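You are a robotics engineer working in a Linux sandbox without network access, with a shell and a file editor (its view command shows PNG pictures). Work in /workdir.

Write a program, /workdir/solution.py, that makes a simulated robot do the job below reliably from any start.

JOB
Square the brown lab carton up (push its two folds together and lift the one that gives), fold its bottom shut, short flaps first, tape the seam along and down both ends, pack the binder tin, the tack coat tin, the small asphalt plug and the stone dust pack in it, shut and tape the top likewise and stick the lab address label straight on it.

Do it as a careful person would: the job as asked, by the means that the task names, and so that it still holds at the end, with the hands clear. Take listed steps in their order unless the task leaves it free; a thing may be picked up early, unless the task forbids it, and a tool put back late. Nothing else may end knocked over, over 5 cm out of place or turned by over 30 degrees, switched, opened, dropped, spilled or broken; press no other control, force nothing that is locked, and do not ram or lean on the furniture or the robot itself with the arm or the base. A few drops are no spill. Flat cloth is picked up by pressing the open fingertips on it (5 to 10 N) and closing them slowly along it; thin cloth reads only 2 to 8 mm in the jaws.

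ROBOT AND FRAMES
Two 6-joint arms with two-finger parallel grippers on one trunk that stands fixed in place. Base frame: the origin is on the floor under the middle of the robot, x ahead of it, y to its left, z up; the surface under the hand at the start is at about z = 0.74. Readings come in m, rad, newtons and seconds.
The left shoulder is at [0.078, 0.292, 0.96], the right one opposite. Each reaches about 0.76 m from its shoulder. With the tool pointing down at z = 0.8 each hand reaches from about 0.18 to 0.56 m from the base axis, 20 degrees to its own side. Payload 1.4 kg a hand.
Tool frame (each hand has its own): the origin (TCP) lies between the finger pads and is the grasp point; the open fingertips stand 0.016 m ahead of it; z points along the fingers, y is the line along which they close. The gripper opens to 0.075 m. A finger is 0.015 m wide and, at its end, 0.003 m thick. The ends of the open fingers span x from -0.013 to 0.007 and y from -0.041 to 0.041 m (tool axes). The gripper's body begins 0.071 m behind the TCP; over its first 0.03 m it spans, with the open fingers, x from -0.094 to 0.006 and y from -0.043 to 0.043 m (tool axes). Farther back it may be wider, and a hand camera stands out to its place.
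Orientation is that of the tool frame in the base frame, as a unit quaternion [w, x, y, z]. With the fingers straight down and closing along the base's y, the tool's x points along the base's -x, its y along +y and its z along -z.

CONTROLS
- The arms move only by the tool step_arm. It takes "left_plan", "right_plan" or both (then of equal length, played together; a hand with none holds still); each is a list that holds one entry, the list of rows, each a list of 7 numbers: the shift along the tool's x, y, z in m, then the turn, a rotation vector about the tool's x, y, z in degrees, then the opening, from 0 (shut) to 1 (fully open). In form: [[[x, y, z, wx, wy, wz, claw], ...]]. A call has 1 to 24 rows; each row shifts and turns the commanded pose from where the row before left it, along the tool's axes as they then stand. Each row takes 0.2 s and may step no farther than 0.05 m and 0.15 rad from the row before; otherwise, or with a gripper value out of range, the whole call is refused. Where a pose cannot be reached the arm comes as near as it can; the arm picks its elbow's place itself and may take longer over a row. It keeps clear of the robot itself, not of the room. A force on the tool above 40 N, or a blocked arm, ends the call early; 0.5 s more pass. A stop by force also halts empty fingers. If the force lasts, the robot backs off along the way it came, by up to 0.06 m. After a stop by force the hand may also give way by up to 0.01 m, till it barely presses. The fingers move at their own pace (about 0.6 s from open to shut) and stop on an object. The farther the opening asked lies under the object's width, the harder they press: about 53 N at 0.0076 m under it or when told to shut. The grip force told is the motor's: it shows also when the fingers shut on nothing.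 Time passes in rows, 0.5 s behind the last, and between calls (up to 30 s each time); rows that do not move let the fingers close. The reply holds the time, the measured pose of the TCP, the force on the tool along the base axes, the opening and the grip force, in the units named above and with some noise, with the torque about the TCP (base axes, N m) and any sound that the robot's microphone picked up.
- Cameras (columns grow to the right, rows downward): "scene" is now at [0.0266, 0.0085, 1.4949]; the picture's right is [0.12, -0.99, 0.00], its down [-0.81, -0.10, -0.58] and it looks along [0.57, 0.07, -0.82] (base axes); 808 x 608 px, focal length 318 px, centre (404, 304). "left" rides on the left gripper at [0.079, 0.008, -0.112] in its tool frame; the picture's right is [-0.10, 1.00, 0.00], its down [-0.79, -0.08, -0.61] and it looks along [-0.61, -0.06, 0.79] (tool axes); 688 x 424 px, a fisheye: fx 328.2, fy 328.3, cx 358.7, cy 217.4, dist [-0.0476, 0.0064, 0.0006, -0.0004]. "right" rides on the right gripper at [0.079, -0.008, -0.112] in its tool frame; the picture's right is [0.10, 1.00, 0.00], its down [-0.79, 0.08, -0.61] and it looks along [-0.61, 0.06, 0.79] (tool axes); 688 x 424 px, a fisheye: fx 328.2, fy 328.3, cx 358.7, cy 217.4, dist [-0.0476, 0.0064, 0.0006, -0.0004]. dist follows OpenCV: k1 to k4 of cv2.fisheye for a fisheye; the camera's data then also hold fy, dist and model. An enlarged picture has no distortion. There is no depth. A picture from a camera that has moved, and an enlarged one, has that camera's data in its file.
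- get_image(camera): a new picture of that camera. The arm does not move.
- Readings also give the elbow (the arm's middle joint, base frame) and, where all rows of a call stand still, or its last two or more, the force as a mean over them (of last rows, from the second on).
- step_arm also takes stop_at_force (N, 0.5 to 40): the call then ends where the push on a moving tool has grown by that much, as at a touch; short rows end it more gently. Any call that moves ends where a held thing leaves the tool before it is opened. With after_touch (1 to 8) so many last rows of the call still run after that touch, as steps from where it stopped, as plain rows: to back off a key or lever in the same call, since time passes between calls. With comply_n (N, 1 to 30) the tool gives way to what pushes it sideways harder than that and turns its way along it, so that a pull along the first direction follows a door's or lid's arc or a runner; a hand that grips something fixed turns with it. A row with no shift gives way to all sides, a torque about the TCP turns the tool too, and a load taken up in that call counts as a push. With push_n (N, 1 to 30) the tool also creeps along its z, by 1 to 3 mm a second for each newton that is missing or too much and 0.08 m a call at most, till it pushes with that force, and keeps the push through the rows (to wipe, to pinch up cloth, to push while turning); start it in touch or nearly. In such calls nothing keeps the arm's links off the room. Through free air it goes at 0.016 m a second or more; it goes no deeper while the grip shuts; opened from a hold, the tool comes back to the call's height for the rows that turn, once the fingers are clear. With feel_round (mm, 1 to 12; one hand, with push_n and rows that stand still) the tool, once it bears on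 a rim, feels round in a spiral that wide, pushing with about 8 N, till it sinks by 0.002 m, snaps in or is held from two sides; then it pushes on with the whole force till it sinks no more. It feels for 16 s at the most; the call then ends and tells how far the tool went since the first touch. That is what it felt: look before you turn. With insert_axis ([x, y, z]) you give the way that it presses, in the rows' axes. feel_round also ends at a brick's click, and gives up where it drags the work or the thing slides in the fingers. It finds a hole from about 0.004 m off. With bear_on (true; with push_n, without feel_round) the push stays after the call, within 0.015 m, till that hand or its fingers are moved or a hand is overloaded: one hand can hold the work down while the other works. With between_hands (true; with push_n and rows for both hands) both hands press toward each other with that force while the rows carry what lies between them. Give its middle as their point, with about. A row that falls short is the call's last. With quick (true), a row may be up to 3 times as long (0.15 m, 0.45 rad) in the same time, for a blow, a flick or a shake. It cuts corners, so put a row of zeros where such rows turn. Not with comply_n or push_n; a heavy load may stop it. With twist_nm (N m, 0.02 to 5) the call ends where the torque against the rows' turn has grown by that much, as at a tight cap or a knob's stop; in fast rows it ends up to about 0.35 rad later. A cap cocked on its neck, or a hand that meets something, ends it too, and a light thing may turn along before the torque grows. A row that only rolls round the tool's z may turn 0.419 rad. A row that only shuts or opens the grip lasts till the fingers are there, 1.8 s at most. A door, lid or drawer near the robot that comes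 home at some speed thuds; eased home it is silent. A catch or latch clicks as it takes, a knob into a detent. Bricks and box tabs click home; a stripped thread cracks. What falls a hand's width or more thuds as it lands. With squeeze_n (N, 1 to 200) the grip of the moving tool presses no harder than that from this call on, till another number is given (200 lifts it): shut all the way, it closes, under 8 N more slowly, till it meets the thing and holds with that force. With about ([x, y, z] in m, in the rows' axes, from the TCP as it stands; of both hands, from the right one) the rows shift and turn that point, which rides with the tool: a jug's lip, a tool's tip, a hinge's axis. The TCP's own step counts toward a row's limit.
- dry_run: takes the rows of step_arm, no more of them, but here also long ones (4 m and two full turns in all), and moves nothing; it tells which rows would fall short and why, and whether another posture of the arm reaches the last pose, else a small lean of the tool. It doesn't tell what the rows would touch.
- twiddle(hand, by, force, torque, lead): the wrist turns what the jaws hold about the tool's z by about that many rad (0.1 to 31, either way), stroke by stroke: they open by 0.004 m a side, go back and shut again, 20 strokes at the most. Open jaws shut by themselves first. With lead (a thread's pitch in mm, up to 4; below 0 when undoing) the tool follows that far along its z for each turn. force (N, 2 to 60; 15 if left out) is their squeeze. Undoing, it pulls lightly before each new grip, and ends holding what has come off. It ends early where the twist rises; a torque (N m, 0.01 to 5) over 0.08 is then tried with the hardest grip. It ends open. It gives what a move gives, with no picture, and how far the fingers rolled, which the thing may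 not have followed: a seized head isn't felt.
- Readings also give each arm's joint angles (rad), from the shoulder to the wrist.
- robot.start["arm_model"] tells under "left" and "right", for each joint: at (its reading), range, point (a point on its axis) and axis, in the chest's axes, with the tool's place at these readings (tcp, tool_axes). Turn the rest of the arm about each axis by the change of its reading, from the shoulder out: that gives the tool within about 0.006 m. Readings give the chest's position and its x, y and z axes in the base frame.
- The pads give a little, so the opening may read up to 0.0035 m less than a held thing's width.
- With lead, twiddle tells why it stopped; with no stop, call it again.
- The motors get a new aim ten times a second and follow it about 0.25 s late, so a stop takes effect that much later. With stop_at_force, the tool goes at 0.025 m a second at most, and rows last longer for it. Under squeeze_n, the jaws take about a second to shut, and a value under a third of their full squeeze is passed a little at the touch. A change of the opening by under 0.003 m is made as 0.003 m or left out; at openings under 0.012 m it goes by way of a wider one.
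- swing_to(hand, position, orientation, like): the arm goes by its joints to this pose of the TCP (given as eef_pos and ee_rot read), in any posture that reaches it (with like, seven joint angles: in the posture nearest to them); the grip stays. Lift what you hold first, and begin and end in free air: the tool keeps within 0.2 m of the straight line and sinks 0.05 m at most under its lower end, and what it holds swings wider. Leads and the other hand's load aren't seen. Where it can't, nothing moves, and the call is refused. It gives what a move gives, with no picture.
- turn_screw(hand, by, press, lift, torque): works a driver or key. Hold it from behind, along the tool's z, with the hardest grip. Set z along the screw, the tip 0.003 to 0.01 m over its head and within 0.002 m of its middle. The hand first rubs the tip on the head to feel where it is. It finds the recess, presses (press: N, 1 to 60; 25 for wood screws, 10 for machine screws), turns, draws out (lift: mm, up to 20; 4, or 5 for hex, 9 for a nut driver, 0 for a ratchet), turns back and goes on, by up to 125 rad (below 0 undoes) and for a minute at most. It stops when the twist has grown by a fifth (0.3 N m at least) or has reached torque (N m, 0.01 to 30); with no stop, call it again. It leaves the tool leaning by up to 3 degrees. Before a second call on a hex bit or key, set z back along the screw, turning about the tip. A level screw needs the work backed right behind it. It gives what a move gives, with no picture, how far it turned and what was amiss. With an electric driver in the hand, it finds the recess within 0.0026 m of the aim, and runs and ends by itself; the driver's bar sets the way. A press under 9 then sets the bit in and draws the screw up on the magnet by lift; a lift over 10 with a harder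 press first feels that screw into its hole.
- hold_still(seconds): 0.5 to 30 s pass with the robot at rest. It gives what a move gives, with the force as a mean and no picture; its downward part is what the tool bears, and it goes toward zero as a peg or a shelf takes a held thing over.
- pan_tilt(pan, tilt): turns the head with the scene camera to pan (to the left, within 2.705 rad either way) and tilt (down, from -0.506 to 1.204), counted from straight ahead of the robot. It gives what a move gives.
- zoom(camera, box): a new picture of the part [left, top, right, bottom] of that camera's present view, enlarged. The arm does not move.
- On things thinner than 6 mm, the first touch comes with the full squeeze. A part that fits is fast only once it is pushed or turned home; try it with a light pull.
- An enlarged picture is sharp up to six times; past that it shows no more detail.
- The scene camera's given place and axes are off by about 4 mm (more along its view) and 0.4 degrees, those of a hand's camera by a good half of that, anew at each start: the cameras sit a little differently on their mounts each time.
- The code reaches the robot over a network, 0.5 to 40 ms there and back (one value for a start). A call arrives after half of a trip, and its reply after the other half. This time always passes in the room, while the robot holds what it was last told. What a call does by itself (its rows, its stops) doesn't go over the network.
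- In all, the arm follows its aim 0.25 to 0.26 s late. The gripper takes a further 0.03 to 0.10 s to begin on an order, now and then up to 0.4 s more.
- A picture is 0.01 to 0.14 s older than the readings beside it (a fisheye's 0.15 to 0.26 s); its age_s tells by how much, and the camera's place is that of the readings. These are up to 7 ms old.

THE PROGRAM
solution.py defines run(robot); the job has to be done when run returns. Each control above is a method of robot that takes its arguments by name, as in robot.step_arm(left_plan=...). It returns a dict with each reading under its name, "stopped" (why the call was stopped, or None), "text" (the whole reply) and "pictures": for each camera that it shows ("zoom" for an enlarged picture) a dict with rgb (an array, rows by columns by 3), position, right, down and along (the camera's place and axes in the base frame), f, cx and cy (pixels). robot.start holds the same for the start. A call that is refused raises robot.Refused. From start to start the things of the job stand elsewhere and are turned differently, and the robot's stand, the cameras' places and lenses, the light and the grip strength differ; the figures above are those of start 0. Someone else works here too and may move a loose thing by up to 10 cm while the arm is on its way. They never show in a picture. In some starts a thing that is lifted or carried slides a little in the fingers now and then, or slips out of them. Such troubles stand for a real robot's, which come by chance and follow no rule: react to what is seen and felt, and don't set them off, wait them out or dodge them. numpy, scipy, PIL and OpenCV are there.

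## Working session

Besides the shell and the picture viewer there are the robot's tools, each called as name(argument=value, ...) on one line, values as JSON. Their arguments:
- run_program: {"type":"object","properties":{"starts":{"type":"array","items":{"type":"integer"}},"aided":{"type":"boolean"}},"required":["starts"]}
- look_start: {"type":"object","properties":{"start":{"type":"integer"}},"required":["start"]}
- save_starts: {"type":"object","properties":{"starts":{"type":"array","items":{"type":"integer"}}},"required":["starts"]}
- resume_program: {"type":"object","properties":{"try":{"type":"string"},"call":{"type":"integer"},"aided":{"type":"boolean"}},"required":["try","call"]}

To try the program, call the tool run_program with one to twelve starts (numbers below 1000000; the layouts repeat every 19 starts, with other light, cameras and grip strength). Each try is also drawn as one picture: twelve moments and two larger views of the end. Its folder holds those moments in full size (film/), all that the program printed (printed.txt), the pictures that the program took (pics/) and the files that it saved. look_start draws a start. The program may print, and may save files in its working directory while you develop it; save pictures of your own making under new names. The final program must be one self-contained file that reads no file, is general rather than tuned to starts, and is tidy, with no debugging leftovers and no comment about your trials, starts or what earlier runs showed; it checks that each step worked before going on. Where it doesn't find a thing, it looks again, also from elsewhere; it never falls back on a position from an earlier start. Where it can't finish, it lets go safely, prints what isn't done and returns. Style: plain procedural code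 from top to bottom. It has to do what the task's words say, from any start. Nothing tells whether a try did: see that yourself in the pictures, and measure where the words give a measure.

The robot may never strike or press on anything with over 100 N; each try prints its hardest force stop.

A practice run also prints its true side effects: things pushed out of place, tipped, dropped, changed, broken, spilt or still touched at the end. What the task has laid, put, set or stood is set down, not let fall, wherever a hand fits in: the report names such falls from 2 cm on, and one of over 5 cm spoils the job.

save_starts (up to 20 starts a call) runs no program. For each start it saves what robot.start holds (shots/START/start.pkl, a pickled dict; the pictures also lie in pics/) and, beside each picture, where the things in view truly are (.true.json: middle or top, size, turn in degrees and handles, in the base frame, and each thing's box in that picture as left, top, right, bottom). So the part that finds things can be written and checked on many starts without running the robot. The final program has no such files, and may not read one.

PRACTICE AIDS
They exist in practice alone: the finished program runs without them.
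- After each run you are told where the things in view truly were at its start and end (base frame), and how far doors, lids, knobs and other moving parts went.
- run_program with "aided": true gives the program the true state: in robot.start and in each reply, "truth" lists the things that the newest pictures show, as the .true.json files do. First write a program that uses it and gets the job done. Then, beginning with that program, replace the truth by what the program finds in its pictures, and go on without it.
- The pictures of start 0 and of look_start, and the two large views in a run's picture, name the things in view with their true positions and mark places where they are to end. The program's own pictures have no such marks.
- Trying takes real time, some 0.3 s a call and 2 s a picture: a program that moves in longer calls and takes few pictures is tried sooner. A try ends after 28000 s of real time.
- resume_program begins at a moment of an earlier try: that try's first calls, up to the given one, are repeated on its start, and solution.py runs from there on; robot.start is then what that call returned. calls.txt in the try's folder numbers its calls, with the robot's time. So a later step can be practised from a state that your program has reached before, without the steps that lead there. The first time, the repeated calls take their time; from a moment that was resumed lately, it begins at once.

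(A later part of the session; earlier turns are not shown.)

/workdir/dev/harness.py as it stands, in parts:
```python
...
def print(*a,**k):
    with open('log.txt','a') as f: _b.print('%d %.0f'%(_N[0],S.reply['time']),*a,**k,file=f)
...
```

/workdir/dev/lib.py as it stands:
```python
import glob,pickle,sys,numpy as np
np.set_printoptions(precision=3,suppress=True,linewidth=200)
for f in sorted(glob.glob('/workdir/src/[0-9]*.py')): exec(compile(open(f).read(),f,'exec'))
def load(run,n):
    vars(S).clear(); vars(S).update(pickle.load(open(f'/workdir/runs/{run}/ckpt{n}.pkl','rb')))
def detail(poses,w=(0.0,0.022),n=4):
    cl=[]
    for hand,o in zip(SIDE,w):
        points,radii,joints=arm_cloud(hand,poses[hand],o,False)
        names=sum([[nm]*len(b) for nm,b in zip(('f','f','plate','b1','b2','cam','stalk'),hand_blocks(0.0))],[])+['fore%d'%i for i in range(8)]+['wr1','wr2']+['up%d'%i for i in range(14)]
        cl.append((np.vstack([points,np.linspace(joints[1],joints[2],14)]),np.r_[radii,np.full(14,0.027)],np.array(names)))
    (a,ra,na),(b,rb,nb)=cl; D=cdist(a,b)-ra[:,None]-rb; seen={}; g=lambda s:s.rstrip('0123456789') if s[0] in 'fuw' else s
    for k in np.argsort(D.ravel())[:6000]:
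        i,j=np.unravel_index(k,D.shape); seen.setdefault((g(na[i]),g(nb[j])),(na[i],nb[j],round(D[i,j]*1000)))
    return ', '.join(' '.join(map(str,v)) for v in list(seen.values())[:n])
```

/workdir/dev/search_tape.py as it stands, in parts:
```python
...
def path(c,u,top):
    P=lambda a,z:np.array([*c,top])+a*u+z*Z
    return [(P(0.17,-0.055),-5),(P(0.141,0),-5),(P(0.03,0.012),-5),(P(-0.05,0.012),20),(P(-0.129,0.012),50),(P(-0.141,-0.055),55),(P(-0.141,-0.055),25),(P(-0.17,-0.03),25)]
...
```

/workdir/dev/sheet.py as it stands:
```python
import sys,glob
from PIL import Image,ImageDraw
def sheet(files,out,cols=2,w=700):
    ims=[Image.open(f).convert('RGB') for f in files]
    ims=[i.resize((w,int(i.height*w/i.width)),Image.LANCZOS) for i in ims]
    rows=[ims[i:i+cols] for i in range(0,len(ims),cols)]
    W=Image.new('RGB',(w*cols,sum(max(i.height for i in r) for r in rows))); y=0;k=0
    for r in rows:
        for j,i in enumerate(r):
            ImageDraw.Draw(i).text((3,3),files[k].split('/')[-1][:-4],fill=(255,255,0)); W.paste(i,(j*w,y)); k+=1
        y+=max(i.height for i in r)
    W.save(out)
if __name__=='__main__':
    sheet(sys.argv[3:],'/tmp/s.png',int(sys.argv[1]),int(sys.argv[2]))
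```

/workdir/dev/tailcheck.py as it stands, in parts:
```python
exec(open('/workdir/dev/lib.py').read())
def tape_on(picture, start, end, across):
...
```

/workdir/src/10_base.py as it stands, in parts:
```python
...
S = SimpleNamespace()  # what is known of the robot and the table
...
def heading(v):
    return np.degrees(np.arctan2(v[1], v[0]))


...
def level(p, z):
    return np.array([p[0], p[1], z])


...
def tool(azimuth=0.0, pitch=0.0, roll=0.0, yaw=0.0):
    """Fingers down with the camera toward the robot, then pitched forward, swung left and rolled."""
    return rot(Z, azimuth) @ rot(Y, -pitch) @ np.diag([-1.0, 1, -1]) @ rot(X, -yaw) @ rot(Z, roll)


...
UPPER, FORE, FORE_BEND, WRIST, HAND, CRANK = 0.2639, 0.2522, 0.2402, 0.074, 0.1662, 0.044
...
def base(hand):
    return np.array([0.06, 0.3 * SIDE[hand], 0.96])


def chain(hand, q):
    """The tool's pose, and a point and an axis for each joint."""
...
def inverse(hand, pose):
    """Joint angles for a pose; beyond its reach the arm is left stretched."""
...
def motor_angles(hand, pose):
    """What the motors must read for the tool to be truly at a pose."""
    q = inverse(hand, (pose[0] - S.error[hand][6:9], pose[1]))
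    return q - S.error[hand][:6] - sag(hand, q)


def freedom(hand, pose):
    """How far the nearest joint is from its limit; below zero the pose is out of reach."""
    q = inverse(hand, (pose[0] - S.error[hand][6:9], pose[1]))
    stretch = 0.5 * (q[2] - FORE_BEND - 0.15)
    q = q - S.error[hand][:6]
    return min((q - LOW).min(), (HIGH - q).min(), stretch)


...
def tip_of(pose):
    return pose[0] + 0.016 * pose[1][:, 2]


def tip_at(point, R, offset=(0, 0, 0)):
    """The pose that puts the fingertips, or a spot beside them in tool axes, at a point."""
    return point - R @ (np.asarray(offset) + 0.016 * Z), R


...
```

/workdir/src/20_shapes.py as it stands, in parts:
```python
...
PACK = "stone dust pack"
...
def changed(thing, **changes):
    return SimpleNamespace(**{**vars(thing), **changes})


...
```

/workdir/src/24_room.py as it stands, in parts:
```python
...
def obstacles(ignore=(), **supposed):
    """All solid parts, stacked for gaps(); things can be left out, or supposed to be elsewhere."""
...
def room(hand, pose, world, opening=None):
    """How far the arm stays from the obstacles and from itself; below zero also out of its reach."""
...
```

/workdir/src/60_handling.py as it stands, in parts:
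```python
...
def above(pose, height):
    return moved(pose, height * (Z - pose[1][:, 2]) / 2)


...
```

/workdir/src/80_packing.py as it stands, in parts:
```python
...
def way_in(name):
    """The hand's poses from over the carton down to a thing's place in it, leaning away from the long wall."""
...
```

```bash
cd /workdir && cat src/80_packing.py src/85_label.py
```

```text
# ---------------------------------------------------------------- packing

SLOTS = {"binder tin": (1, None), PACK: (-1, None),  # two stacks that the short flaps can swing past:
         "tack coat tin": (1, "binder tin"), "small asphalt plug": (-1, PACK)}  # the side, and what lies under
SNUG = 0.008


def item_width(name):
    return 2 * ITEMS[name][1][1]


def item_grasps(hand, name, item, pitches=(0, 15, 25, 35, 43, 50, 55)):
    """Ways to grip a thing by its sides, the plainest first. A box turns into line with the fingers."""
    radial = heading(item.at - base(hand)[:2])
    along = (item.yaw - radial + 90) % 180 - 90
    offs = along + np.array([0, -180 * np.sign(along), 12, -12]) if name == PACK else (0, 30, -30, 60, -60, 90, -90)
    for off, pitch in product(offs, pitches):
        R = tool(radial + off, pitch)
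        yield tip_at(level(item.at, TABLE + ITEMS[name][1][2] + 0.01 * ramp(pitch, 35, 55)) + 0.006 * R[:, 2], R)


def best_grasp(name, item, world, hands=SIDE, **limits):
    """A hand and its grasp, and the room that they have."""
    hands = sorted(hands, key=lambda hand: apart(base(hand), item.at))
    return roomiest([(hand, grasp) for hand in hands for grasp in item_grasps(hand, name, item, **limits)],
                    lambda option: access(*option, world, OPEN), SNUG)


def take_item(hand, name, grasp):
    take(hand, name, grasp, OPEN, item_width(name), 1.2, 18)
    lift(hand)


def drag_item(name):
    """With a fingertip on its top, slide a thing to where it can be gripped."""
    item, world = S.things[name], obstacles([name])
    hand = min(SIDE, key=lambda hand: apart(base(hand), item.at))
    radial, top = heading(item.at - base(hand)[:2]), TABLE + 2 * ITEMS[name][1][2]

    def finger(at, R):
        return tip_at(level(at, top) - np.interp(apart(base(hand), item.at), (0.66, 0.7), (0.008, 0.018)) * toward(radial), R)

    def measures(option):
        way, R = option
        for share in (1, 0, 0.25, 0.5, 0.75):
            yield spacing(name, changed(item, at=item.at + share * way)) - 0.002
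            yield from access(hand, finger(item.at + share * way, R), world, 0.0)
        yield best_grasp(name, changed(item, at=item.at + way), world)[1]

    ways = [length * toward(radial + 180 + turn)[:2] for length, turn in product((0.06, 0.1, 0.15), (0, 30, -30, 60, -60, 90, -90))]
    way, R = choose(product(ways, [tool(radial, pitch, roll) for pitch, roll in product((20, 32, 42), (90, -90, 110, -110))]),
                    measures, f"slide the {name}", SNUG)
    travel({hand: above(finger(item.at, R), HOVER)}, 0.0)
    start = finger(spot(hand, name).at, R)
    move({hand: [moved(start, 0.012 * Z)]})
    settle({hand: moved(start, 0.012 * Z)}, 0.002)
    move({hand: [pushing(hand, moved(start, share * level(way, 0)), -6 * Z) for share in (0, 0.5, 1.15)]}, 0.005)
    note(name, changed(item, at=item.at + way))
    move({hand: [moved(start, level(way, 0.01)), above(moved(start, level(way, 0)), HOVER)]}, 0.015)


def move_item(name, xs, ys, suits):
    """Carry a thing to the nearest free place that suits."""
    for _ in range(3):
        item, world = S.things[name], obstacles([name])
        (hand, grasp), free = best_grasp(name, item, world)
        if free > 0.004:
            break
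        drag_item(name)
        locate(name)
    else:
        raise Trouble(f"the {name} is out of reach")

    def measures(target):
        yield spacing(name, target) - 0.025
        yield from access(hand, carried(grasp, item, target), world, OPEN)
        yield suits(target)

    spots = sorted((np.array(spot) for spot in product(xs, ys) if spot[0] > S.table[0] + 0.06), key=lambda spot: apart(spot, item.at))
    swing = heading(item.at - base(hand)[:2])
    target = choose((SimpleNamespace(at=spot, yaw=item.yaw + heading(spot - base(hand)[:2]) - swing + turn)
                     for spot, turn in product(spots, (0, 30, -30))), measures, f"put the {name} down", SNUG)
    take_item(hand, name, grasp)
    put_down(hand, target)


def keep_in_reach(name):
    """Move a thing aside if the carton is going to stand too close in front of it."""
    standing = changed(work_places(S.things["carton"])[0], stance="upright")
    worlds = [obstacles([name, "table"], carton=changed(standing, at=standing.at + (0.015, dy))) for dy in (-0.025, 0.025)]

    def suits(item):
        clear = gaps(stacked(shape("carton", standing)), skin(shape(name, item))).min() - 0.05
        return min(clear, *(best_grasp(name, item, world)[1] for world in worlds))

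    if suits(locate(name)) < 0.004 and -0.3 < S.things[name].at[1] < 0.2:
        move_item(name, np.arange(0.5, 0.66, 0.05), np.r_[-0.55:-0.36:0.06, 0.16:0.5:0.06], suits)


def way_in(name):
    """The hand's poses from over the carton down to a thing's place in it, leaning away from the long wall."""
    (centre, u, v), (side, under), half = frame(), SLOTS[name], ITEMS[name][1]
    R = rot(u, side * 15) @ tool(heading(u) + 180)
    rest = BOARD + 0.002 + (2 * ITEMS[under][1][2] if under else 0) + half[2] + half[1] * sin(15)
    return [tip_at(level(centre + side * across * v, TABLE + height) + 0.006 * R[:, 2], R)
            for across, height in ((0.02, 0.245), (0.025, 0.17), (0.034, 0.115), (0.038, rest + 0.035), (0.038, rest))]


def gone_in(name):
    """Whether a thing has left the fingers over the carton and is not to be seen beside it."""
    centre, u, v = frame()
    way = level(S.things[name].at - centre[:2], 0) if name in S.things else np.zeros(3)
    if abs(way @ u) > LONG / 2 or abs(way @ v) > SHORT / 2:
        return False
    S.things.pop(name, None)
    if thing := seen_from_head(name, search(name, S.overview)):
        note(name, thing)
    return not thing


def pack(name):
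    """The right hand takes a thing from straight above; one that lies too far for that is brought nearer first."""
    bring_carton(work_places)
    if gone_in(name):
        return
    for _ in range(3):
        world = obstacles([name])
        (_, grasp), free = best_grasp(name, locate(name), world, ["right"], pitches=[0])
        if free > 0.004:
            break
        move_item(name, np.arange(0.24, 0.53, 0.04), np.r_[-0.5:-0.33:0.04, 0.06:0.2:0.025],
                  lambda target: best_grasp(name, target, world, ["right"], pitches=[0])[1])
    else:
        raise Trouble(f"the {name} can't be taken from above")
    carton = see_carton()
    take_item("right", name, grasp)
    over, *down, goal = way_in(name)
    travel({"right": over})
    check_load("right")
    for stop in down:
        move({"right": [stop]}, 0.012)
        settle({"right": stop}, 0.002)
    lower("right", goal, item_width(name) + 0.008)
    move({"right": down[-1:]}, 0.006)
    move({"right": [*down[-2::-1], over]}, 0.015)
    park()
    if apart(see_carton().at, carton.at) > 0.02:
        raise Trouble("the carton has moved under the hand")


# ---------------------------------------------------------------- the label

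THIRD = LABEL[0] / 3  # the label bends at its thirds
DIPS = (60, 68, 76, 83)


def pinching(point, forward, dip, style, opening=0.0):
    """The left hand with its lower fingertip at a point. The pads' plane dips along the label by
    an angle; the style tells which finger is the lower one and how the hand is swung in that plane."""
    side, swing = style
    z, down = cos(dip) * forward - sin(dip) * Z, -sin(dip) * forward - cos(dip) * Z
    return tip_at(point - opening / 2 * down, axes(side * cross(down, z), z) @ rot(Y, side * swing))


def pinch_depth(dip):
    """How far the lower fingertip can reach past the label's edge before the upper one meets the label."""
    return min(0.014, OPEN * cos(dip) / sin(dip) - 0.001)


def picking(label, dip, style, raised=0.0, opening=OPEN, back=-0.003):
    """The lower finger at the label's overhanging end, which it has raised by an angle."""
    f = toward(label.yaw)
    edge = level(label.at, LABEL_Z) - (THIRD / 2 + back) * f + THIRD * (sin(raised) * Z - cos(raised) * f)
    return pinching(edge + pinch_depth(dip) * (cos(dip) * f - sin(dip) * Z), f, dip, style, opening)


def laying(middle, u, style, free, slope, up=0.0):
    """The hand when the label's far end is in its place and its free length slopes up by an angle."""
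    point = middle + LABEL[0] / 2 * u + free * (sin(slope) * Z - cos(slope) * u) + up * Z
    return pinching(point, u, np.interp(slope, (5, 25, 56), (30, 35, 45)), style)


def label_place():
    centre, u, v = frame()
    return centre + (WALL / 2 + BOARD) * Z - 0.043 * v, u


def take_label():
    """Raise the overhanging end with one finger and shut the other on it."""
    label, (middle, u) = locate("label"), label_place()
    world, above_carton = obstacles(["label", "feeder"]), obstacles(["carton"])

    def measures(option):
        dip, style = option[0], option[1:]
        yield room("left", picking(label, dip, style, back=0.01), world, OPEN)
        yield room("left", moved(picking(label, dip, style, back=0.01), 0.04 * Z), world, OPEN)
        yield room("left", moved(picking(label, dip, style, dip, 0.0), 0.05 * Z), world, 0.0)
        yield from (room("left", laying(middle, u, style, 0.1, slope, up), above_carton, 0.0) for slope, up in ((5, 0), (56, 0.04)))

    options = sorted(product(DIPS, (1, -1), range(-45, 46, 15)), key=lambda option: option[0] + abs(option[2]) / 2)
    dip, *style = choose(options, measures, "pinch the label", 0.01)
    travel({"left": moved(picking(label, dip, style, back=0.01), 0.04 * Z)}, OPEN)
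    label = note("label", spot("left", "label"))
    ready = picking(label, dip, style, back=0.01)
    move({"left": [moved(ready, 0.006 * Z)]}, 0.008)
    settle({"left": moved(ready, 0.006 * Z)})
    offset = S.aim["left"][0] - ready[0] - 0.006 * Z
    move({"left": [moved(stop, offset) for stop in (ready, *(picking(label, dip, style, raised) for raised in (0, 15, 30)))]}, 0.003)
    for raised, opening in zip(np.linspace(30, dip, 6)[1:], np.linspace(OPEN, 0, 6)[1:]):
        S.claw["left"] = opening
        move({"left": [moved(picking(label, dip, style, raised, opening), offset)]}, 0.005)
    grip("left", 0.0, squeeze_n=200)
    shift("left", 0.08 * Z, 0.005)
    hanging = part((0, 0, 0.06), rot(Y, -style[0] * style[1]), (LABEL[1] / 2, 0.02, 0.06))
    S.held["left"] = SimpleNamespace(name="label", width=width("left"), weight=0.0, centre=np.zeros(3), skin=skin([hanging]),
                                     style=style, free=LABEL[0] - pinch_depth(dip))
    del S.things["label"]
    park()
    if seen_from_head("label", label):
        S.held["left"] = None
        note("label", label)
        raise Trouble("the label stayed on its feeder")


def lay_label():
    """Its far end goes down first. The right hand holds it down while the left one pulls off the glue."""
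    see_carton()
    load, (middle, u) = S.held["left"], label_place()

    def hand(slope, up=0.0):
        return laying(middle, u, load.style, load.free - 0.002, slope, up)

    def finger(along, force=0.0, up=0.0):
        return pushing("right", tip_at(middle + along * u + up * Z, tool(heading(u) + 170, 25, 0)), -force * Z)

    travel({"left": hand(56, 0.04)})
    move({"left": [hand(56, 0.012)]})
    settle({"left": hand(56, 0.012)})
    S.held["left"] = None
    move({"left": [hand(56, -0.002), *(hand(slope) for slope in (40, 25, 12, 6))]}, 0.005)
    travel({"right": finger(0.02, up=0.04)}, 0.0)
    move({"right": [finger(0.02), finger(0.02, 10)]}, 0.008)
    grip("left", 0.012)
    shift("left", -0.03 * u + 0.004 * Z, 0.004)
    shift("left", -0.02 * u + 0.05 * Z, 0.006)
    park("left")
    for start, along in ((0.02, -0.04), (-0.04, 0.04)):
        move({"right": [finger(start), finger(start, up=0.02), finger(along, up=0.02), finger(along), finger(along, 8)]}, 0.008)
    move({"right": [finger(0.04), finger(0.04, up=0.05)]}, 0.012)


def stick_label():
    if "label" in S.things:
        take_label()
    if S.held["left"]:
        lay_label()
    park()
    see_carton()
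    middle, u = label_place()
    fit = match(aimed(close_up(middle, 0.11), middle, 0.11, 300), "white",
                lambda n: placed(LOOKS["label"].parts, level(n, middle[2]), rot(Z, n[2])), [*middle[:2], heading(u)], [0.01, 0.01, 4])
    if fit.share < 0.65 or abs(fit.numbers[2] - heading(u)) > 10:
        raise Trouble("the label does not lie straight on the carton")
```

```bash
cd /workdir && awk '/== step 14/,/== step 18/' runs/086_start148/log.txt | cut -c1-230 | head -70
```

```text
327 627 == step 14 pack the binder tin cpu 34
329 627   carton upright [ 0.391 -0.116] -88.9 fold 90.0 share 0.96 err [ 1.9 -1.3] 1.2 wall 89 bot -,-,-,- top -,0,1,-
329 627   choose put the carton (0.39 -0.12 -90) 125
331 627   seen scene binder tin err [ 0.4 -1.1]  share 0.47 vis 1.00
331 627   choose put the binder tin down (0.36 0.11 16) 10
334 634   seen left binder tin err [0.4 0.1]  share 0.92 vis 1.00
350 658   seen scene binder tin err [ 2.  -0.7]  share 0.88 vis 1.00
351 658   carton upright [ 0.391 -0.116] -88.9 fold 90.0 share 0.96 err [ 1.9 -1.8] 1.2 wall 89 bot -,-,-,- top -,0,1,-
355 667   seen right binder tin err [-5.1 -1.1]  share 0.90 vis 1.00
380 705   carton upright [ 0.391 -0.116] -88.9 fold 90.0 share 0.93 err [ 2.4 -1.3] 1.0 wall 89 bot 90,90,-,90 top 1,0,1,0
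380 705 == step 15 pack the stone dust pack cpu 37
382 705   carton upright [ 0.391 -0.116] -88.9 fold 90.0 share 0.93 err [ 1.9 -1.8] 1.2 wall 89 bot -,-,-,- top -,0,1,-
382 705   choose put the carton (0.39 -0.12 -90) 142
384 705   seen scene stone dust pack err [-0.7 -2.8] -0.6 share 0.89 vis 0.83
384 705   choose slide the stone dust pack [[ 0.02  -0.057] z[ 0.32  0.11 -0.94]] 8
387 712   seen left stone dust pack err [-0.7  0.2] -0.6 share 0.81 vis 0.97
396 728   seen scene stone dust pack err [-0.6 -2.3] -1.8 share 0.89 vis 1.00
397 728   seen scene stone dust pack err [-1.  -2.3] -1.8 share 0.89 vis 1.00
397 728   choose put the stone dust pack down (0.36 0.13 -53) 8
400 733   seen left stone dust pack err [-1.7  1.5] 0.5 share 0.84 vis 1.00
419 760   seen scene stone dust pack err [ 2.1 -1.8] 0.6 share 0.86 vis 1.00
420 760   carton upright [ 0.391 -0.116] -88.9 fold 90.0 share 0.93 err [ 1.9 -1.3] 1.2 wall 89 bot -,-,-,- top -,0,1,-
425 779   seen right stone dust pack err [-0.4  0. ] 0.2 share 0.82 vis 1.00
431 786   !! stopped stopped in row 2 (right hand): the arm was blocked (hand on something outside); the commanded pose is now the measured one
433 788   !! at [('take', 1229), ('settle', 596), ('move', 569)] ('left', array([0.207, 0.527, 1.035]), [-0.4, -0.1, -0.3]) ('right', array([0.367, 0.137, 0.778]), [2.6, 2.2, -0.4])
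434 788 pack: the move was stopped: stopped in row 2 (right hand): the arm was blocked (hand on something outside); the commanded pose is now the measured one
435 790 withdraw: no free way was found for the arm
440 800   carton upright [ 0.394 -0.144] -86.7 fold 90.0 share 0.93 err [ 3.3 -1.3] 0.4 wall 89 bot -,90,-,- top -,0,1,-
440 800   choose put the carton (0.39 -0.12 -90) 78
442 800   seen scene stone dust pack err [ 1.9 -0.7] -0.8 share 0.86 vis 1.00
443 800   carton upright [ 0.394 -0.144] -86.8 fold 90.0 share 0.93 err [ 4.5 -0.7] 0.2 wall 89 bot -,-,-,- top -,0,1,-
447 812   seen right stone dust pack err [-0.8 -1.4] -0.6 share 0.82 vis 1.00
469 844   !! stopped stopped in row 2 (right hand): the arm was blocked (forearm on something outside); the commanded pose is now the measured one
471 845   !! at [('lower', 1248), ('settle', 596), ('move', 569)] ('left', array([0.207, 0.527, 1.035]), [-0.4, -0.2, -0.4]) ('right', array([ 0.39 , -0.129,  0.782]), [-5.2, -3.9, -1.8])
472 845 pack: the move was stopped: stopped in row 2 (right hand): the arm was blocked (forearm on something outside); the commanded pose is now the measured one
484 870   carton upright [ 0.4   -0.145] -85.0 fold 90.0 share 0.94 err [ 3.8 -1.2] 0.1 wall 89 bot -,-,-,- top -,0,1,-1
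484 870   choose put the carton (0.39 -0.12 -90) 77
484 870   choose carry the carton [(0.39 -0.12 -90) [0 0.025]] 19
492 888   carton upright [ 0.389 -0.116] -90.2 fold 90.0 share 0.93 err [ 2.5 -1.3] 1.5 wall 89 bot 90,90,90,90 top 1,0,1,-1
492 888   choose put the carton (0.39 -0.12 -90) 77
494 888   seen scene stone dust pack err [ 1.2 -1.4] 0.2 share 0.86 vis 1.00
494 888   choose put the stone dust pack down (0.36 0.13 -55) 9
497 894   seen left stone dust pack err [ 2.3 -3.2] -0.8 share 0.86 vis 1.00
513 915   seen scene stone dust pack err [ 1.6 -1.9] -0.4 share 0.86 vis 1.00
514 915   carton upright [ 0.389 -0.116] -90.0 fold 90.0 share 0.93 err [ 4.3 -1.8] 1.1 wall 89 bot -,-,-,- top -,0,1,-
519 933   seen right stone dust pack err [-0.7 -1.9] -0.4 share 0.83 vis 1.00
549 981   carton upright [ 0.394 -0.118] -89.2 fold 90.0 share 0.92 err [ 4.  -1.2] 0.9 wall 89 bot 90,90,-,90 top 1,0,1,-1
549 981 == step 16 pack the tack coat tin cpu 57
551 981   carton upright [ 0.393 -0.118] -88.9 fold 90.0 share 0.92 err [ 3.  -1.2] 1.2 wall 89 bot -,-,-,- top -,0,1,-
551 981   choose put the carton (0.39 -0.12 -90) 142
553 981   seen scene tack coat tin err [-0.8  0.6]  share 0.91 vis 1.00
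553 981   choose put the tack coat tin down (0.52 -0.34 -13) 9
556 987   seen right tack coat tin err [-2.5 -5.8]  share 0.49 vis 1.00
574 1010   seen scene tack coat tin err [1.5 1.3]  share 0.91 vis 0.63
575 1010   carton upright [ 0.393 -0.118] -88.9 fold 90.0 share 0.92 err [ 3.  -1.2] 1.2 wall 89 bot -,-,-,- top -,0,1,-
578 1015   seen right tack coat tin err [ 0.5 -7.3]  share 0.91 vis 1.00
600 1051   carton upright [ 0.393 -0.118] -88.9 fold 90.0 share 0.90 err [ 3.  -1.2] 1.2 wall 89 bot 90,90,-,90 top 1,0,1,-1
600 1051 == step 17 pack the small asphalt plug cpu 59
602 1051   carton upright [ 0.393 -0.118] -88.9 fold 90.0 share 0.90 err [ 3.  -1.2] 1.2 wall 89 bot -,-,-,- top -,0,1,-
602 1051   choose put the carton (0.39 -0.12 -90) 142
604 1051   seen scene small asphalt plug err [-1.6  3.7]  share 0.88 vis 1.00
604 1051   choose put the small asphalt plug down (0.52 -0.42 -3) 11
607 1056   seen right small asphalt plug err [-2.3 -5.8]  share 0.79 vis 1.00
624 1079   seen scene small asphalt plug err [0.  3.4]  share 0.86 vis 1.00
625 1079   seen scene small asphalt plug err [0.  3.4]  share 0.86 vis 1.00
626 1079   carton upright [ 0.393 -0.118] -88.9 fold 90.0 share 0.90 err [ 3.  -1.2] 1.2 wall 89 bot -,-,-,- top -,0,1,-
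629 1084   seen right small asphalt plug err [ 8.2 -9.3]  share 0.77 vis 1.00
639 1097   !! stopped stopped in row 1 (right hand): the force on the tool passed its limit at 40 N (the readings are from after the stop); the commanded pose is now the measured one
641 1098   !! at [('attempt', 2116), ('pack', 1972), ('travel', 617)] ('left', array([0.204, 0.525, 1.032]), [-0.8, 1.3, 0.6]) ('right', array([ 0.536, -0.419,  0.771]), [-14.7, 3.5, -1.3])
642 1098 pack: the move was stopped: stopped in row 1 (right hand): the force on the tool passed its limit at 40 N (the readings are from after the stop); the commanded pose is now the measured one
```

```bash
cd /workdir && cat > dev/pic.py <<'E'
"""pic.py RUN call... -> file of the picture taken by (or last before) each call"""
import sys,glob,os
def pics(run):
    d=glob.glob('/workdir/runs/%s*'%run)[0]
    calls=[int(l.split()[0]) for l in open(d+'/calls.txt') if l.split()[-1] in('get_image','zoom')]
    fs=sorted([f for f in glob.glob(d+'/pics/*.png') if not os.path.basename(f).startswith('000')],key=lambda f:int(os.path.basename(f).split('_')[0]))
    return dict(zip(calls[len(calls)-len(fs):],fs))
if __name__=='__main__':
    m=pics(sys.argv[1])
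    for c in map(int,sys.argv[2:]): print(m[max(k for k in m if k<=c)])
E
awk '/^642 /,/== step 18/' runs/086_start148/log.txt | cut -c1-250 | head -30; python3 dev/sheet.py 3 530 $(python3 dev/pic.py 086_start148 425 434 472 629 642 650)
```

```text
642 1098 pack: the move was stopped: stopped in row 1 (right hand): the force on the tool passed its limit at 40 N (the readings are from after the stop); the commanded pose is now the measured one
643 1100   !! stopped stopped in row 5 (right hand): the force on the tool passed its limit at 40 N (the readings are from after the stop); the commanded pose is now the measured one
645 1101   !! at [('attempt', 2122), ('withdraw', 1274), ('move', 569)] ('left', array([0.204, 0.525, 1.032]), [-0.8, -0.3, -0.2]) ('right', array([ 0.543, -0.422,  0.773]), [4.6, -1.2, -1.5])
646 1101 withdraw: the move was stopped: stopped in row 5 (right hand): the force on the tool passed its limit at 40 N (the readings are from after the stop); the commanded pose is now the measured one
647 1102   !! stopped stopped in row 5 (right hand): the force on the tool passed its limit at 40 N (the readings are from after the stop); the commanded pose is now the measured one
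649 1104   !! at [('attempt', 2122), ('withdraw', 1274), ('move', 569)] ('left', array([0.204, 0.525, 1.032]), [-0.2, -0.7, -0.3]) ('right', array([ 0.541, -0.422,  0.771]), [-5.1, 1.6, -2.3])
650 1104 withdraw: the move was stopped: stopped in row 5 (right hand): the force on the tool passed its limit at 40 N (the readings are from after the stop); the commanded pose is now the measured one
651 1106   !! stopped stopped in row 6 (right hand): the force on the tool passed its limit at 40 N (the readings are from after the stop); the commanded pose is now the measured one
653 1107   !! at [('attempt', 2122), ('withdraw', 1274), ('move', 569)] ('left', array([0.204, 0.525, 1.032]), [0.2, -0.2, 0.0]) ('right', array([ 0.548, -0.425,  0.777]), [-9.2, 2.9, -1.4])
654 1107 withdraw: the move was stopped: stopped in row 6 (right hand): the force on the tool passed its limit at 40 N (the readings are from after the stop); the commanded pose is now the measured one
657 1111   carton upright [ 0.393 -0.118] -88.9 fold 90.0 share 0.90 err [ 3.  -1.2] 1.2 wall 89 bot 90,90,-,90 top -,0,1,-1
657 1111   choose put the carton (0.39 -0.12 -90) 142
658 1111   seen scene small asphalt plug err [ 102.2 1306.2]  share 1.00 vis 0.99
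659 1111   seen scene small asphalt plug err [ 102.7 1305. ]  share 1.00 vis 0.99
661 1111   seen scene small asphalt plug err [ 105.3 1301.8]  share 1.00 vis 0.99
661 1111   choose put the small asphalt plug down (0.28 0.16 -94) 0
664 1115   seen left small asphalt plug err [  69.7 1285.6]  share 1.00 vis 1.00
664 1115 pack: the small asphalt plug is no longer where it was
673 1130   !! stopped stopped in row 5 (right hand): the force on the tool passed its limit at 40 N (the readings are from after the stop); the commanded pose is now the measured one
674 1131   !! stopped stopped (right hand): the force on the tool passed its limit at 40 N (the readings are from after the stop); the commanded pose is now the measured one
675 1132   !! at [('withdraw', 1280), ('put_down', 1262), ('move', 569)] ('left', array([0.203, 0.526, 1.035]), [0.1, 0.1, -0.2]) ('right', array([ 0.541, -0.422,  0.778]), [9.3, -1.6, -0.8])
676 1132 withdraw: the move was stopped: stopped in row 5 (right hand): the force on the tool passed its limit at 40 N (the readings are from after the stop); the commanded pose is now the measured one
677 1133   !! stopped stopped in row 5 (right hand): the force on the tool passed its limit at 40 N (the readings are from after the stop); the commanded pose is now the measured one
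679 1134   !! at [('attempt', 2122), ('withdraw', 1274), ('move', 569)] ('left', array([0.203, 0.525, 1.035]), [0.2, -0.4, 0.3]) ('right', array([ 0.54 , -0.422,  0.769]), [9.5, -3.1, -1.3])
680 1134 withdraw: the move was stopped: stopped in row 5 (right hand): the force on the tool passed its limit at 40 N (the readings are from after the stop); the commanded pose is now the measured one
681 1136   !! stopped stopped in row 4 (right hand): the force on the tool passed its limit at 40 N (the readings are from after the stop); the commanded pose is now the measured one
683 1137   !! at [('attempt', 2122), ('withdraw', 1274), ('move', 569)] ('left', array([0.203, 0.526, 1.035]), [0.9, 0.2, 0.7]) ('right', array([ 0.539, -0.422,  0.769]), [-12.3, 2.7, 0.2])
684 1137 withdraw: the move was stopped: stopped in row 4 (right hand): the force on the tool passed its limit at 40 N (the readings are from after the stop); the commanded pose is now the measured one
687 1141   seen scene small asphalt plug err [0. 3.]  share 0.86 vis 1.00
688 1141   carton upright [ 0.393 -0.118] -88.9 fold 90.0 share 0.90 err [ 3.  -1.2] 1.2 wall 89 bot -,-,-,- top -,0,-,-
```

View /tmp/s.png

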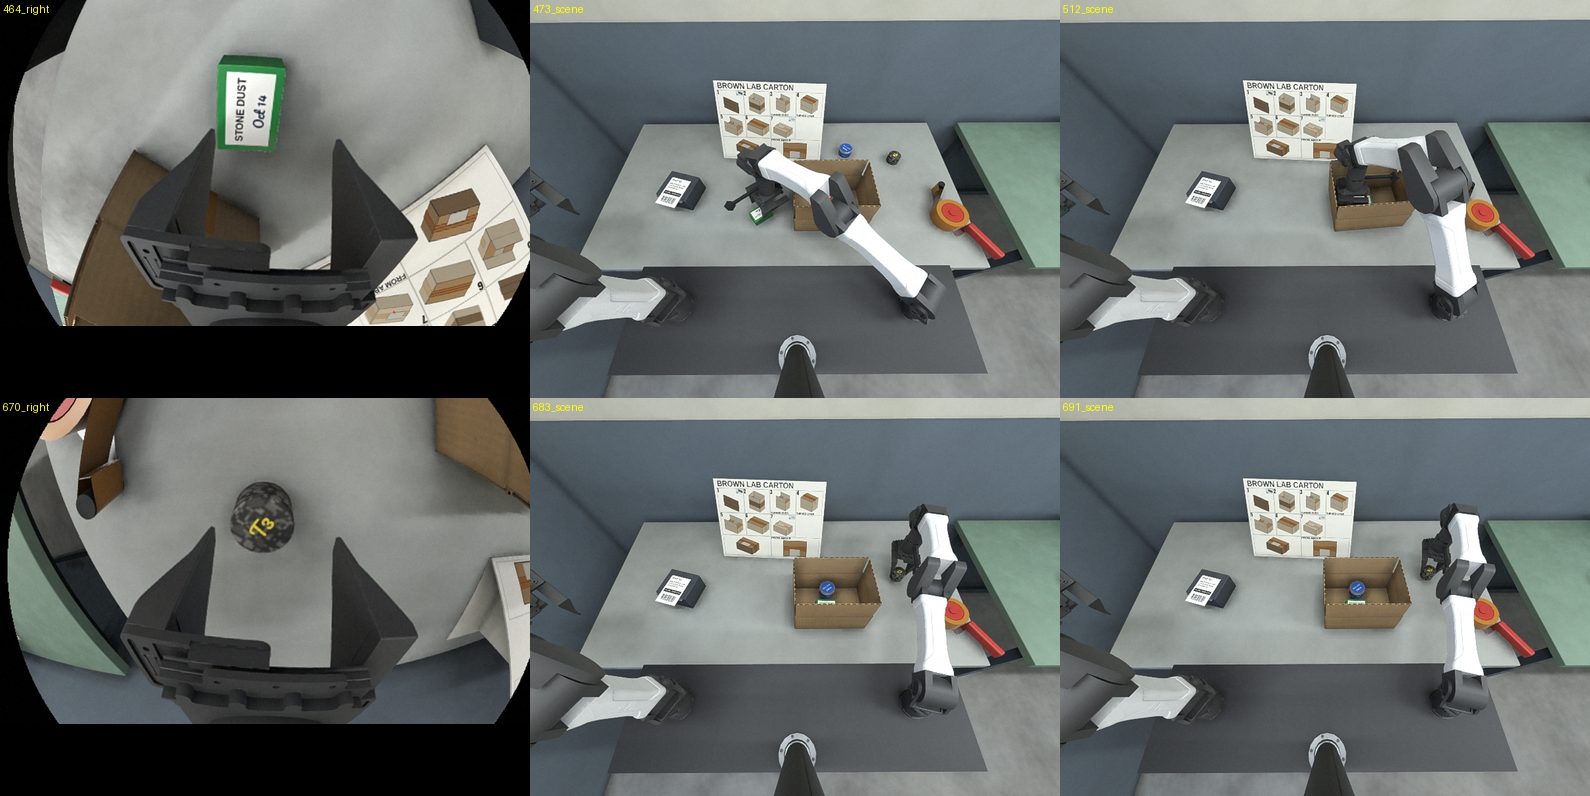

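```bash
cd /workdir && cat src/24_room.py; cat > /tmp/t.py <<'E'
exec(open('/workdir/dev/lib.py').read())
load('086_start148',15)
S.things['carton']=changed(S.things['carton'],at=np.array([0.394,-0.144]),yaw=-86.8)
print(np.degrees(S.error['right'][:6]),S.error['right'][6:]*1000)
for st in way_in(PACK):
    q=motor_angles('right',st); (p,R),j,_=chain('right',inverse('right',st))
    print(tip_of(st),q,'elbow',j[2],'wrist',j[3],'knuckle',j[4],'room %.3f'%room('right',st,obstacles([PACK]),0.05),'free %.2f'%freedom('right',st))
for at in ((0.52,-0.42),(0.36,0.13),(0.36,0.11)):
  for off in (0,60,90,-90):
    R=tool(heading(np.array(at)-base('right')[:2])+off); g=tip_at(level(at,0.752),R)
    print(at,off,[round(motor_angles('right',above(g,h))[2]-FORE_BEND,2) for h in (0,0.04,0.07)])
E
python3 /tmp/t.py
```

```text
# ---------------------------------------------------------------- room for the arms

BODY = [part((-0.055, 0, 0.43), np.eye(3), (0.2, 0.45, 0.43)), part((0, 0, 0.8), np.eye(3), (0.055, 0.055, 0.8), True),
        *(part(level(base(hand), 0.8), np.eye(3), (0.06, 0.06, 0.16), True) for hand in SIDE)]
HAND_CLOUDS = {}


def obstacles(ignore=(), **supposed):
    """All solid parts, stacked for gaps(); things can be left out, or supposed to be elsewhere."""
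    things = {**S.things, **supposed}
    parts = BODY + [a for name, thing in things.items() if name not in ignore for a in shape(name, thing)]
    if "table" not in ignore:
        parts = parts + [part((0.7, 0, TABLE - 0.3), np.eye(3), (0.6, 1.0, 0.3))]
    return stacked(parts)


def arm_cloud(hand, pose, opening=None, loads=True):
    """Balls that cover the hand, its load and the forearm: centres and radii. Also the joints' places."""
    opening = round(S.claw[hand] if opening is None else opening, 3)
    if opening not in HAND_CLOUDS:
        HAND_CLOUDS[opening] = np.vstack(hand_blocks(opening))
    points = HAND_CLOUDS[opening]
    if S.held[hand] and loads:
        points = np.vstack([points, S.held[hand].skin])
    joints = chain(hand, inverse(hand, pose))[1]
    links = np.vstack([np.linspace(joints[2], joints[3], 8), np.linspace(joints[3], joints[4], 3)[1:]])
    return np.vstack([pose[0] + points @ pose[1].T, links]), np.r_[np.zeros(len(points)), np.full(10, 0.036)], joints


def room(hand, pose, world, opening=None):
    """How far the arm stays from the obstacles and from itself; below zero also out of its reach."""
    free = 0.4 * freedom(hand, pose)
    if free < 0:
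        return free
    points, radii, joints = arm_cloud(hand, pose, opening)
    bone = unit(joints[2] - joints[1])
    near = points[:-10] - joints[1]
    own = np.linalg.norm(near - np.clip(near @ bone, 0, UPPER)[:, None] * bone, axis=1).min() - 0.035
    return min(free, own, (gaps(world, points) - radii).min())


def spacing(name, thing):
    """How far a thing would stay from the other things and the robot's body."""
    return gaps(obstacles([name, "table"]), skin(shape(name, thing), 0.03)).min()


def whole_arm(hand, aim, loads):
    """Like arm_cloud, for all links and with the berth that the robot gives them. It goes by the commanded pose."""
    points, _, (_, shoulder, elbow, wrist, knuckle, _) = arm_cloud(hand, command(hand, aim), None, loads)
    tube = rot(cross(Z, wrist - base(hand)), np.degrees(FORE_BEND)) @ unit(wrist - elbow)
    links = ((np.linspace(shoulder, elbow, 14), 0.047), ([wrist - 0.192 * tube], 0.062), ([knuckle], 0.04),
             (np.linspace(wrist - 0.17 * tube, wrist - 0.07 * tube, 6), 0.044), (np.linspace(wrist - 0.05 * tube, wrist, 3), 0.052))
    balls = ((points[:-10], 0.01), *links)
    return np.vstack([centres for centres, _ in balls]), np.array([radius for centres, radius in balls for _ in centres])


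def between_arms(aims, loads=True):
    (a, ra), (b, rb) = (whole_arm(hand, aims[hand], loads) for hand in SIDE)
    return (cdist(a, b) - ra[:, None] - rb).min()


def roomiest(options, measure, enough=0.012):
    """The first option whose measures are all large enough, or else the one whose least is largest."""
    best, most = None, -np.inf
    for option in options:
        least = np.inf
        for value in measure(option):
            least = min(least, value)
            if least <= most:
                break
        if least >= enough:
            return option, least
        if least > most:
            best, most = option, least
    return best, most


def rows_between(a, b, step, turn):
    angle = np.arccos(np.clip((np.trace(a[1].T @ b[1]) - 1) / 2, -1, 1))
    return max(1, int(np.ceil(max(np.linalg.norm(b[0] - a[0]) / step, angle / turn) - 1e-6)))


def joint_path(hand, a, b):
    start, end = inverse(hand, a), inverse(hand, b)
    probe = [forward(hand, start + (end - start) * s) for s in np.linspace(0, 1, 5)]
    count = 4 * max(rows_between(*pair, 0.004, 0.013) for pair in zip(probe, probe[1:])) // 10 + 1
    return [forward(hand, start + (end - start) * (k + 1) / count) for k in range(count - 1)] + [b]


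def route(hand, start, goal, other=None):
    """A path that keeps clear of everything, and of the other arm if its pose is given; else None."""
    world = obstacles()

    def clearance(pose):
        free = room(hand, pose, world)
        return free if other is None or free < 0 else min(free, between_arms({hand: pose, OTHER[hand]: other}))

    ends = [(end[0], clearance(end) - 0.004) for end in (start, goal)]

    def leg(a, b):
        path = joint_path(hand, a, b)
        for pose in path[len(path) // 2::-4] + path[len(path) // 2::4] + path:
            if clearance(pose) < min(0.02, *(free + 0.2 * np.linalg.norm(pose[0] - p) for p, free in ends)):
                return None
        return path

    def exits(end):
        shifts = (0.06 * Z, -0.07 * end[1][:, 2], 0.14 * Z, 0.08 * (Z + SIDE[hand] * Y), 0.1 * SIDE[hand] * Y)
        return [end] + [out for shift in shifts if leg(end, out := eased(hand, moved(end, shift)))]

    if direct := leg(start, goal):
        return direct
    outs, ins = exits(start), exits(goal)
    for a, b in sorted(product(range(len(outs)), range(len(ins))), key=sum)[1:]:
        if middle := leg(outs[a], ins[b]):
            return (joint_path(hand, start, outs[a]) if a else []) + middle + (joint_path(hand, ins[b], goal) if b else [])
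    chance, centre = np.random.default_rng(0), (inverse(hand, start) + inverse(hand, goal)) / 2
    for k in range(400):
        via = forward(hand, np.clip(centre + chance.normal(size=6) * (0.25 + k / 400), LOW + 0.15, HIGH - 0.15))
        if clearance(via) > 0.03:
            first = next((joint_path(hand, start, a) + path for a in outs if (path := leg(a, via))), None)
            last = first and next((path + joint_path(hand, b, goal) for b in ins if (path := leg(via, b))), None)
            if last:
                return first + last
    return None


[-0.005  0.289 -1.22   5.731  0.282  4.119] [ 5.89  -9.823 -1.145  0.477  0.828  2.064  0.114  0.655 -0.064]
[ 0.372 -0.145  0.979] [ 0.541  0.645  0.927  1.707  0.116 -1.171] elbow [ 0.219 -0.211  1.168] wrist [ 0.432 -0.09   1.227] knuckle [ 0.417 -0.099  1.155] room -0.067 free -0.17
[ 0.367 -0.145  0.904] [ 0.547  0.595  1.308  1.375  0.117 -1.165] elbow [ 0.209 -0.215  1.176] wrist [ 0.427 -0.09   1.152] knuckle [ 0.412 -0.099  1.08 ] room 0.030 free 0.16
[ 0.359 -0.146  0.849] [ 0.558  0.607  1.511  1.159  0.12  -1.155] elbow [ 0.211 -0.212  1.174] wrist [ 0.418 -0.091  1.097] knuckle [ 0.403 -0.099  1.025] room 0.014 free 0.38
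[ 0.355 -0.146  0.799] [ 0.563  0.67   1.622  0.985  0.121 -1.15 ] elbow [ 0.222 -0.205  1.164] wrist [ 0.414 -0.091  1.047] knuckle [ 0.399 -0.1    0.975] room 0.010 free 0.55
[ 0.355 -0.146  0.764] [ 0.563  0.738  1.66   0.878  0.121 -1.15 ] elbow [ 0.233 -0.198  1.152] wrist [ 0.414 -0.091  1.012] knuckle [ 0.399 -0.1    0.94 ] room 0.010 free 0.63
(0.52, -0.42) 0 [np.float64(0.61), np.float64(0.53), np.float64(0.42)]
(0.52, -0.42) 60 [np.float64(0.83), np.float64(0.77), np.float64(0.7)]
(0.52, -0.42) 90 [np.float64(1.02), np.float64(0.97), np.float64(0.91)]
(0.52, -0.42) -90 [np.float64(1.03), np.float64(0.98), np.float64(0.92)]
(0.36, 0.13) 0 [np.float64(0.02), np.float64(0.02), np.float64(0.02)]
(0.36, 0.13) 60 [np.float64(0.02), np.float64(0.02), np.float64(0.02)]
(0.36, 0.13) 90 [np.float64(0.19), np.float64(0.02), np.float64(0.02)]
(0.36, 0.13) -90 [np.float64(0.25), np.float64(0.02), np.float64(0.02)]
(0.36, 0.11) 0 [np.float64(0.02), np.float64(0.02), np.float64(0.02)]
(0.36, 0.11) 60 [np.float64(0.02), np.float64(0.02), np.float64(0.02)]
(0.36, 0.11) 90 [np.float64(0.55), np.float64(0.46), np.float64(0.33)]
(0.36, 0.11) -90 [np.float64(0.58), np.float64(0.49), np.float64(0.38)]
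```

```bash
cd /workdir && sed -n '425,450p;462,473p' runs/086_start148/calls.txt | tr '\n' ';'; echo; grep -c . runs/086_start148/calls.txt; grep -n "seen right" runs/086_start148/log.txt | head -20; grep -B3 -A8 "^358 " runs/086_start151/log.txt | cut -c1-220; grep -h -B4 -A4 "not gripped" runs/086_start140/log.txt | cut -c1-200
```

```text
425 779.2 s get_image;426 780.9 s step_arm;427 782.2 s step_arm;428 783.1 s step_arm;429 784.1 s step_arm;430 785.0 s step_arm;431 786.4 s step_arm;432 787.1 s swing_to;433 787.9 s swing_to;434 787.9 s get_image;435 790.2 s step_arm;436 793.7 s step_arm;437 799.1 s step_arm;438 799.9 s step_arm;439 799.9 s get_image;440 800.2 s zoom;441 800.3 s get_image;442 800.6 s zoom;443 800.8 s zoom;444 807.3 s step_arm;445 811.0 s step_arm;446 812.0 s hold_still;447 812.0 s get_image;448 813.7 s step_arm;449 815.0 s step_arm;450 815.7 s step_arm;462 836.6 s step_arm;463 837.3 s step_arm;464 838.1 s step_arm;465 839.2 s step_arm;466 840.3 s step_arm;467 841.2 s step_arm;468 842.2 s step_arm;469 843.6 s step_arm;470 844.3 s swing_to;471 845.1 s swing_to;472 845.1 s get_image;473 847.4 s step_arm;
872
25:72 67   seen right gun err [ 3.3 -5. ] 0.2 share 0.50 vis 0.00
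66:209 366   seen right gun err [ -4.6 -14.8] -0.3 share 0.71 vis 0.51
80:249 435   seen right gun err [ -3.7 -14.8] -0.2 share 0.95 vis 0.70
104:355 667   seen right binder tin err [-5.1 -1.1]  share 0.90 vis 1.00
118:425 779   seen right stone dust pack err [-0.4  0. ] 0.2 share 0.82 vis 1.00
127:447 812   seen right stone dust pack err [-0.8 -1.4] -0.6 share 0.82 vis 1.00
141:519 933   seen right stone dust pack err [-0.7 -1.9] -0.4 share 0.83 vis 1.00
148:556 987   seen right tack coat tin err [-2.5 -5.8]  share 0.49 vis 1.00
151:578 1015   seen right tack coat tin err [ 0.5 -7.3]  share 0.91 vis 1.00
158:607 1056   seen right small asphalt plug err [-2.3 -5.8]  share 0.79 vis 1.00
162:629 1084   seen right small asphalt plug err [ 8.2 -9.3]  share 0.77 vis 1.00
198:694 1146   seen right small asphalt plug err [  8.1 -10. ]  share 0.76 vis 1.00
212:755 1294   seen right gun err [ -5.2 -14.3] -0.1 share 0.72 vis 0.53
348 661   seen right binder tin err [1.7 1.8]  share 0.92 vis 1.00
355 669   !! stopped stopped in row 1 (right hand): the force on the tool passed its limit at 40 N (the readings are from after the stop); the commanded pose is now the measured one
357 670   !! at [('take_item', 1864), ('take', 1230), ('grip', 583)] ('left', array([0.2  , 0.524, 1.031]), [0.8, 0.3, -0.7]) ('right', array([0.325, 0.161, 0.745]), [-3.9, -6.1, -0.4])
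358 670 pack: the move was stopped: stopped in row 1 (right hand): the force on the tool passed its limit at 40 N (the readings are from after the stop); the commanded pose is now the measured one
363 682   seen scene binder tin err [ 2.1 -0.3]  share 0.91 vis 1.00
364 682   carton upright [ 0.392 -0.124] -89.8 fold 90.0 share 0.96 err [ 3.9 -1.3] 0.3 wall 89 bot -,-,-,- top -,0,1,-
364 682   choose put the carton (0.39 -0.12 -90) 43
366 682   seen scene binder tin err [ 2.  -0.4]  share 0.90 vis 1.00
367 682   carton upright [ 0.392 -0.124] -89.8 fold 90.0 share 0.96 err [ 3.9 -1.3] 0.3 wall 89 bot -,-,-,- top -,0,1,-
371 695   seen right binder tin err [0.3 2.2]  share 0.93 vis 1.00
393 732   carton upright [ 0.392 -0.124] -90.1 fold 90.0 share 0.93 err [ 3.4 -1.3] 0.2 wall 89 bot 90,90,-,90 top 1,0,1,0
393 732 == step 15 pack the stone dust pack cpu 39
302 584   choose put the carton (0.39 -0.12 -90) 156
304 584   seen scene binder tin err [-0.4 -1.5]  share 0.89 vis 1.00
304 584   choose put the binder tin down (0.36 0.11 -21) 9
307 591   seen left binder tin err [-1.3  0.3]  share 0.89 vis 1.00
314 604 pack: the binder tin was not gripped
318 612   seen scene binder tin err [-1.2 -2. ]  share 0.45 vis 1.00
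319 612   seen scene binder tin err [-1.2 -2.1]  share 0.89 vis 1.00
320 612   carton upright [ 0.389 -0.12 ] -90.3 fold 90.0 share 0.96 err [ 1.8 -1.6] 0.9 wall 89 bot -,-,-,- top -,0,0,-
320 612   choose put the carton (0.39 -0.12 -90) 156
```

```bash
cd /workdir && awk '/== step 14/,0' runs/086_start140/log.txt | cut -c1-200 | sed -n 9,40p; sed -n '305,316p' runs/086_start140/calls.txt | tr '\n' ';'; python3 dev/sheet.py 3 530 $(python3 dev/pic.py 086_start140 304 307 319 326 340 400); ls runs/086_start140/film
```

```text
307 591   seen left binder tin err [-1.3  0.3]  share 0.89 vis 1.00
314 604 pack: the binder tin was not gripped
318 612   seen scene binder tin err [-1.2 -2. ]  share 0.45 vis 1.00
319 612   seen scene binder tin err [-1.2 -2.1]  share 0.89 vis 1.00
320 612   carton upright [ 0.389 -0.12 ] -90.3 fold 90.0 share 0.96 err [ 1.8 -1.6] 0.9 wall 89 bot -,-,-,- top -,0,0,-
320 612   choose put the carton (0.39 -0.12 -90) 156
322 612   seen scene binder tin err [-1.2 -2.1]  share 0.89 vis 1.00
322 612   choose slide the binder tin [[-0.056 -0.022] z[ 0.52 -0.08 -0.85]] 9
325 620   seen left binder tin err [1.8 2.2]  share 0.89 vis 0.98
333 636   seen scene binder tin err [9.9 1.5]  share 0.75 vis 0.95
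334 636   seen scene binder tin err [10.   1.3]  share 0.75 vis 0.95
334 636 pack: there is no room to slide the binder tin
336 636   carton upright [ 0.388 -0.119] -89.7 fold 90.0 share 0.96 err [ 0.9 -0.7] 1.5 wall 89 bot -,-,-,- top -,0,0,-
336 636   choose put the carton (0.39 -0.12 -90) 156
338 636   seen scene binder tin err [10.1  1.2]  share 0.75 vis 0.95
338 636 pack: there is no room to slide the binder tin
340 636   carton upright [ 0.389 -0.12 ] -89.9 fold 90.0 share 0.96 err [ 1.4 -1.2] 1.4 wall 89 bot -,-,-,- top -,0,0,-
340 636   choose put the carton (0.39 -0.12 -90) 156
342 636   seen scene binder tin err [9.8 1.5]  share 0.75 vis 0.95
342 636 pack: there is no room to slide the binder tin
344 636   carton upright [ 0.388 -0.12 ] -89.3 fold 90.0 share 0.96 err [ 0.4 -1.2] 2.0 wall 89 bot -,-,-,- top -,0,0,-
344 636   choose put the carton (0.39 -0.12 -90) 156
346 636   seen scene binder tin err [9.9 1.4]  share 0.75 vis 0.95
346 636 pack: there is no room to slide the binder tin
348 636   carton upright [ 0.389 -0.12 ] -89.3 fold 90.0 share 0.96 err [ 1.4 -1.2] 2.0 wall 89 bot -,-,-,- top -,0,0,-
348 636   choose put the carton (0.39 -0.12 -90) 156
350 636   seen scene binder tin err [10.   1.3]  share 0.75 vis 0.95
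350 636 pack: there is no room to slide the binder tin
350 636 FAILED pack the binder tin
305 590.3 s step_arm;306 591.3 s hold_still;307 591.4 s get_image;308 592.8 s step_arm;309 594.1 s step_arm;310 594.9 s step_arm;311 595.7 s step_arm;312 601.5 s step_arm;313 602.8 s hold_still;314 604.5 s step_arm;315 606.9 s step_arm;316 611.9 s step_arm;00_0s.png
01_55s.png
02_109s.png
03_126s.png
04_225s.png
05_365s.png
06_432s.png
07_564s.png
08_585s.png
09_638s.png
10_643s.png
11_644s.png
```

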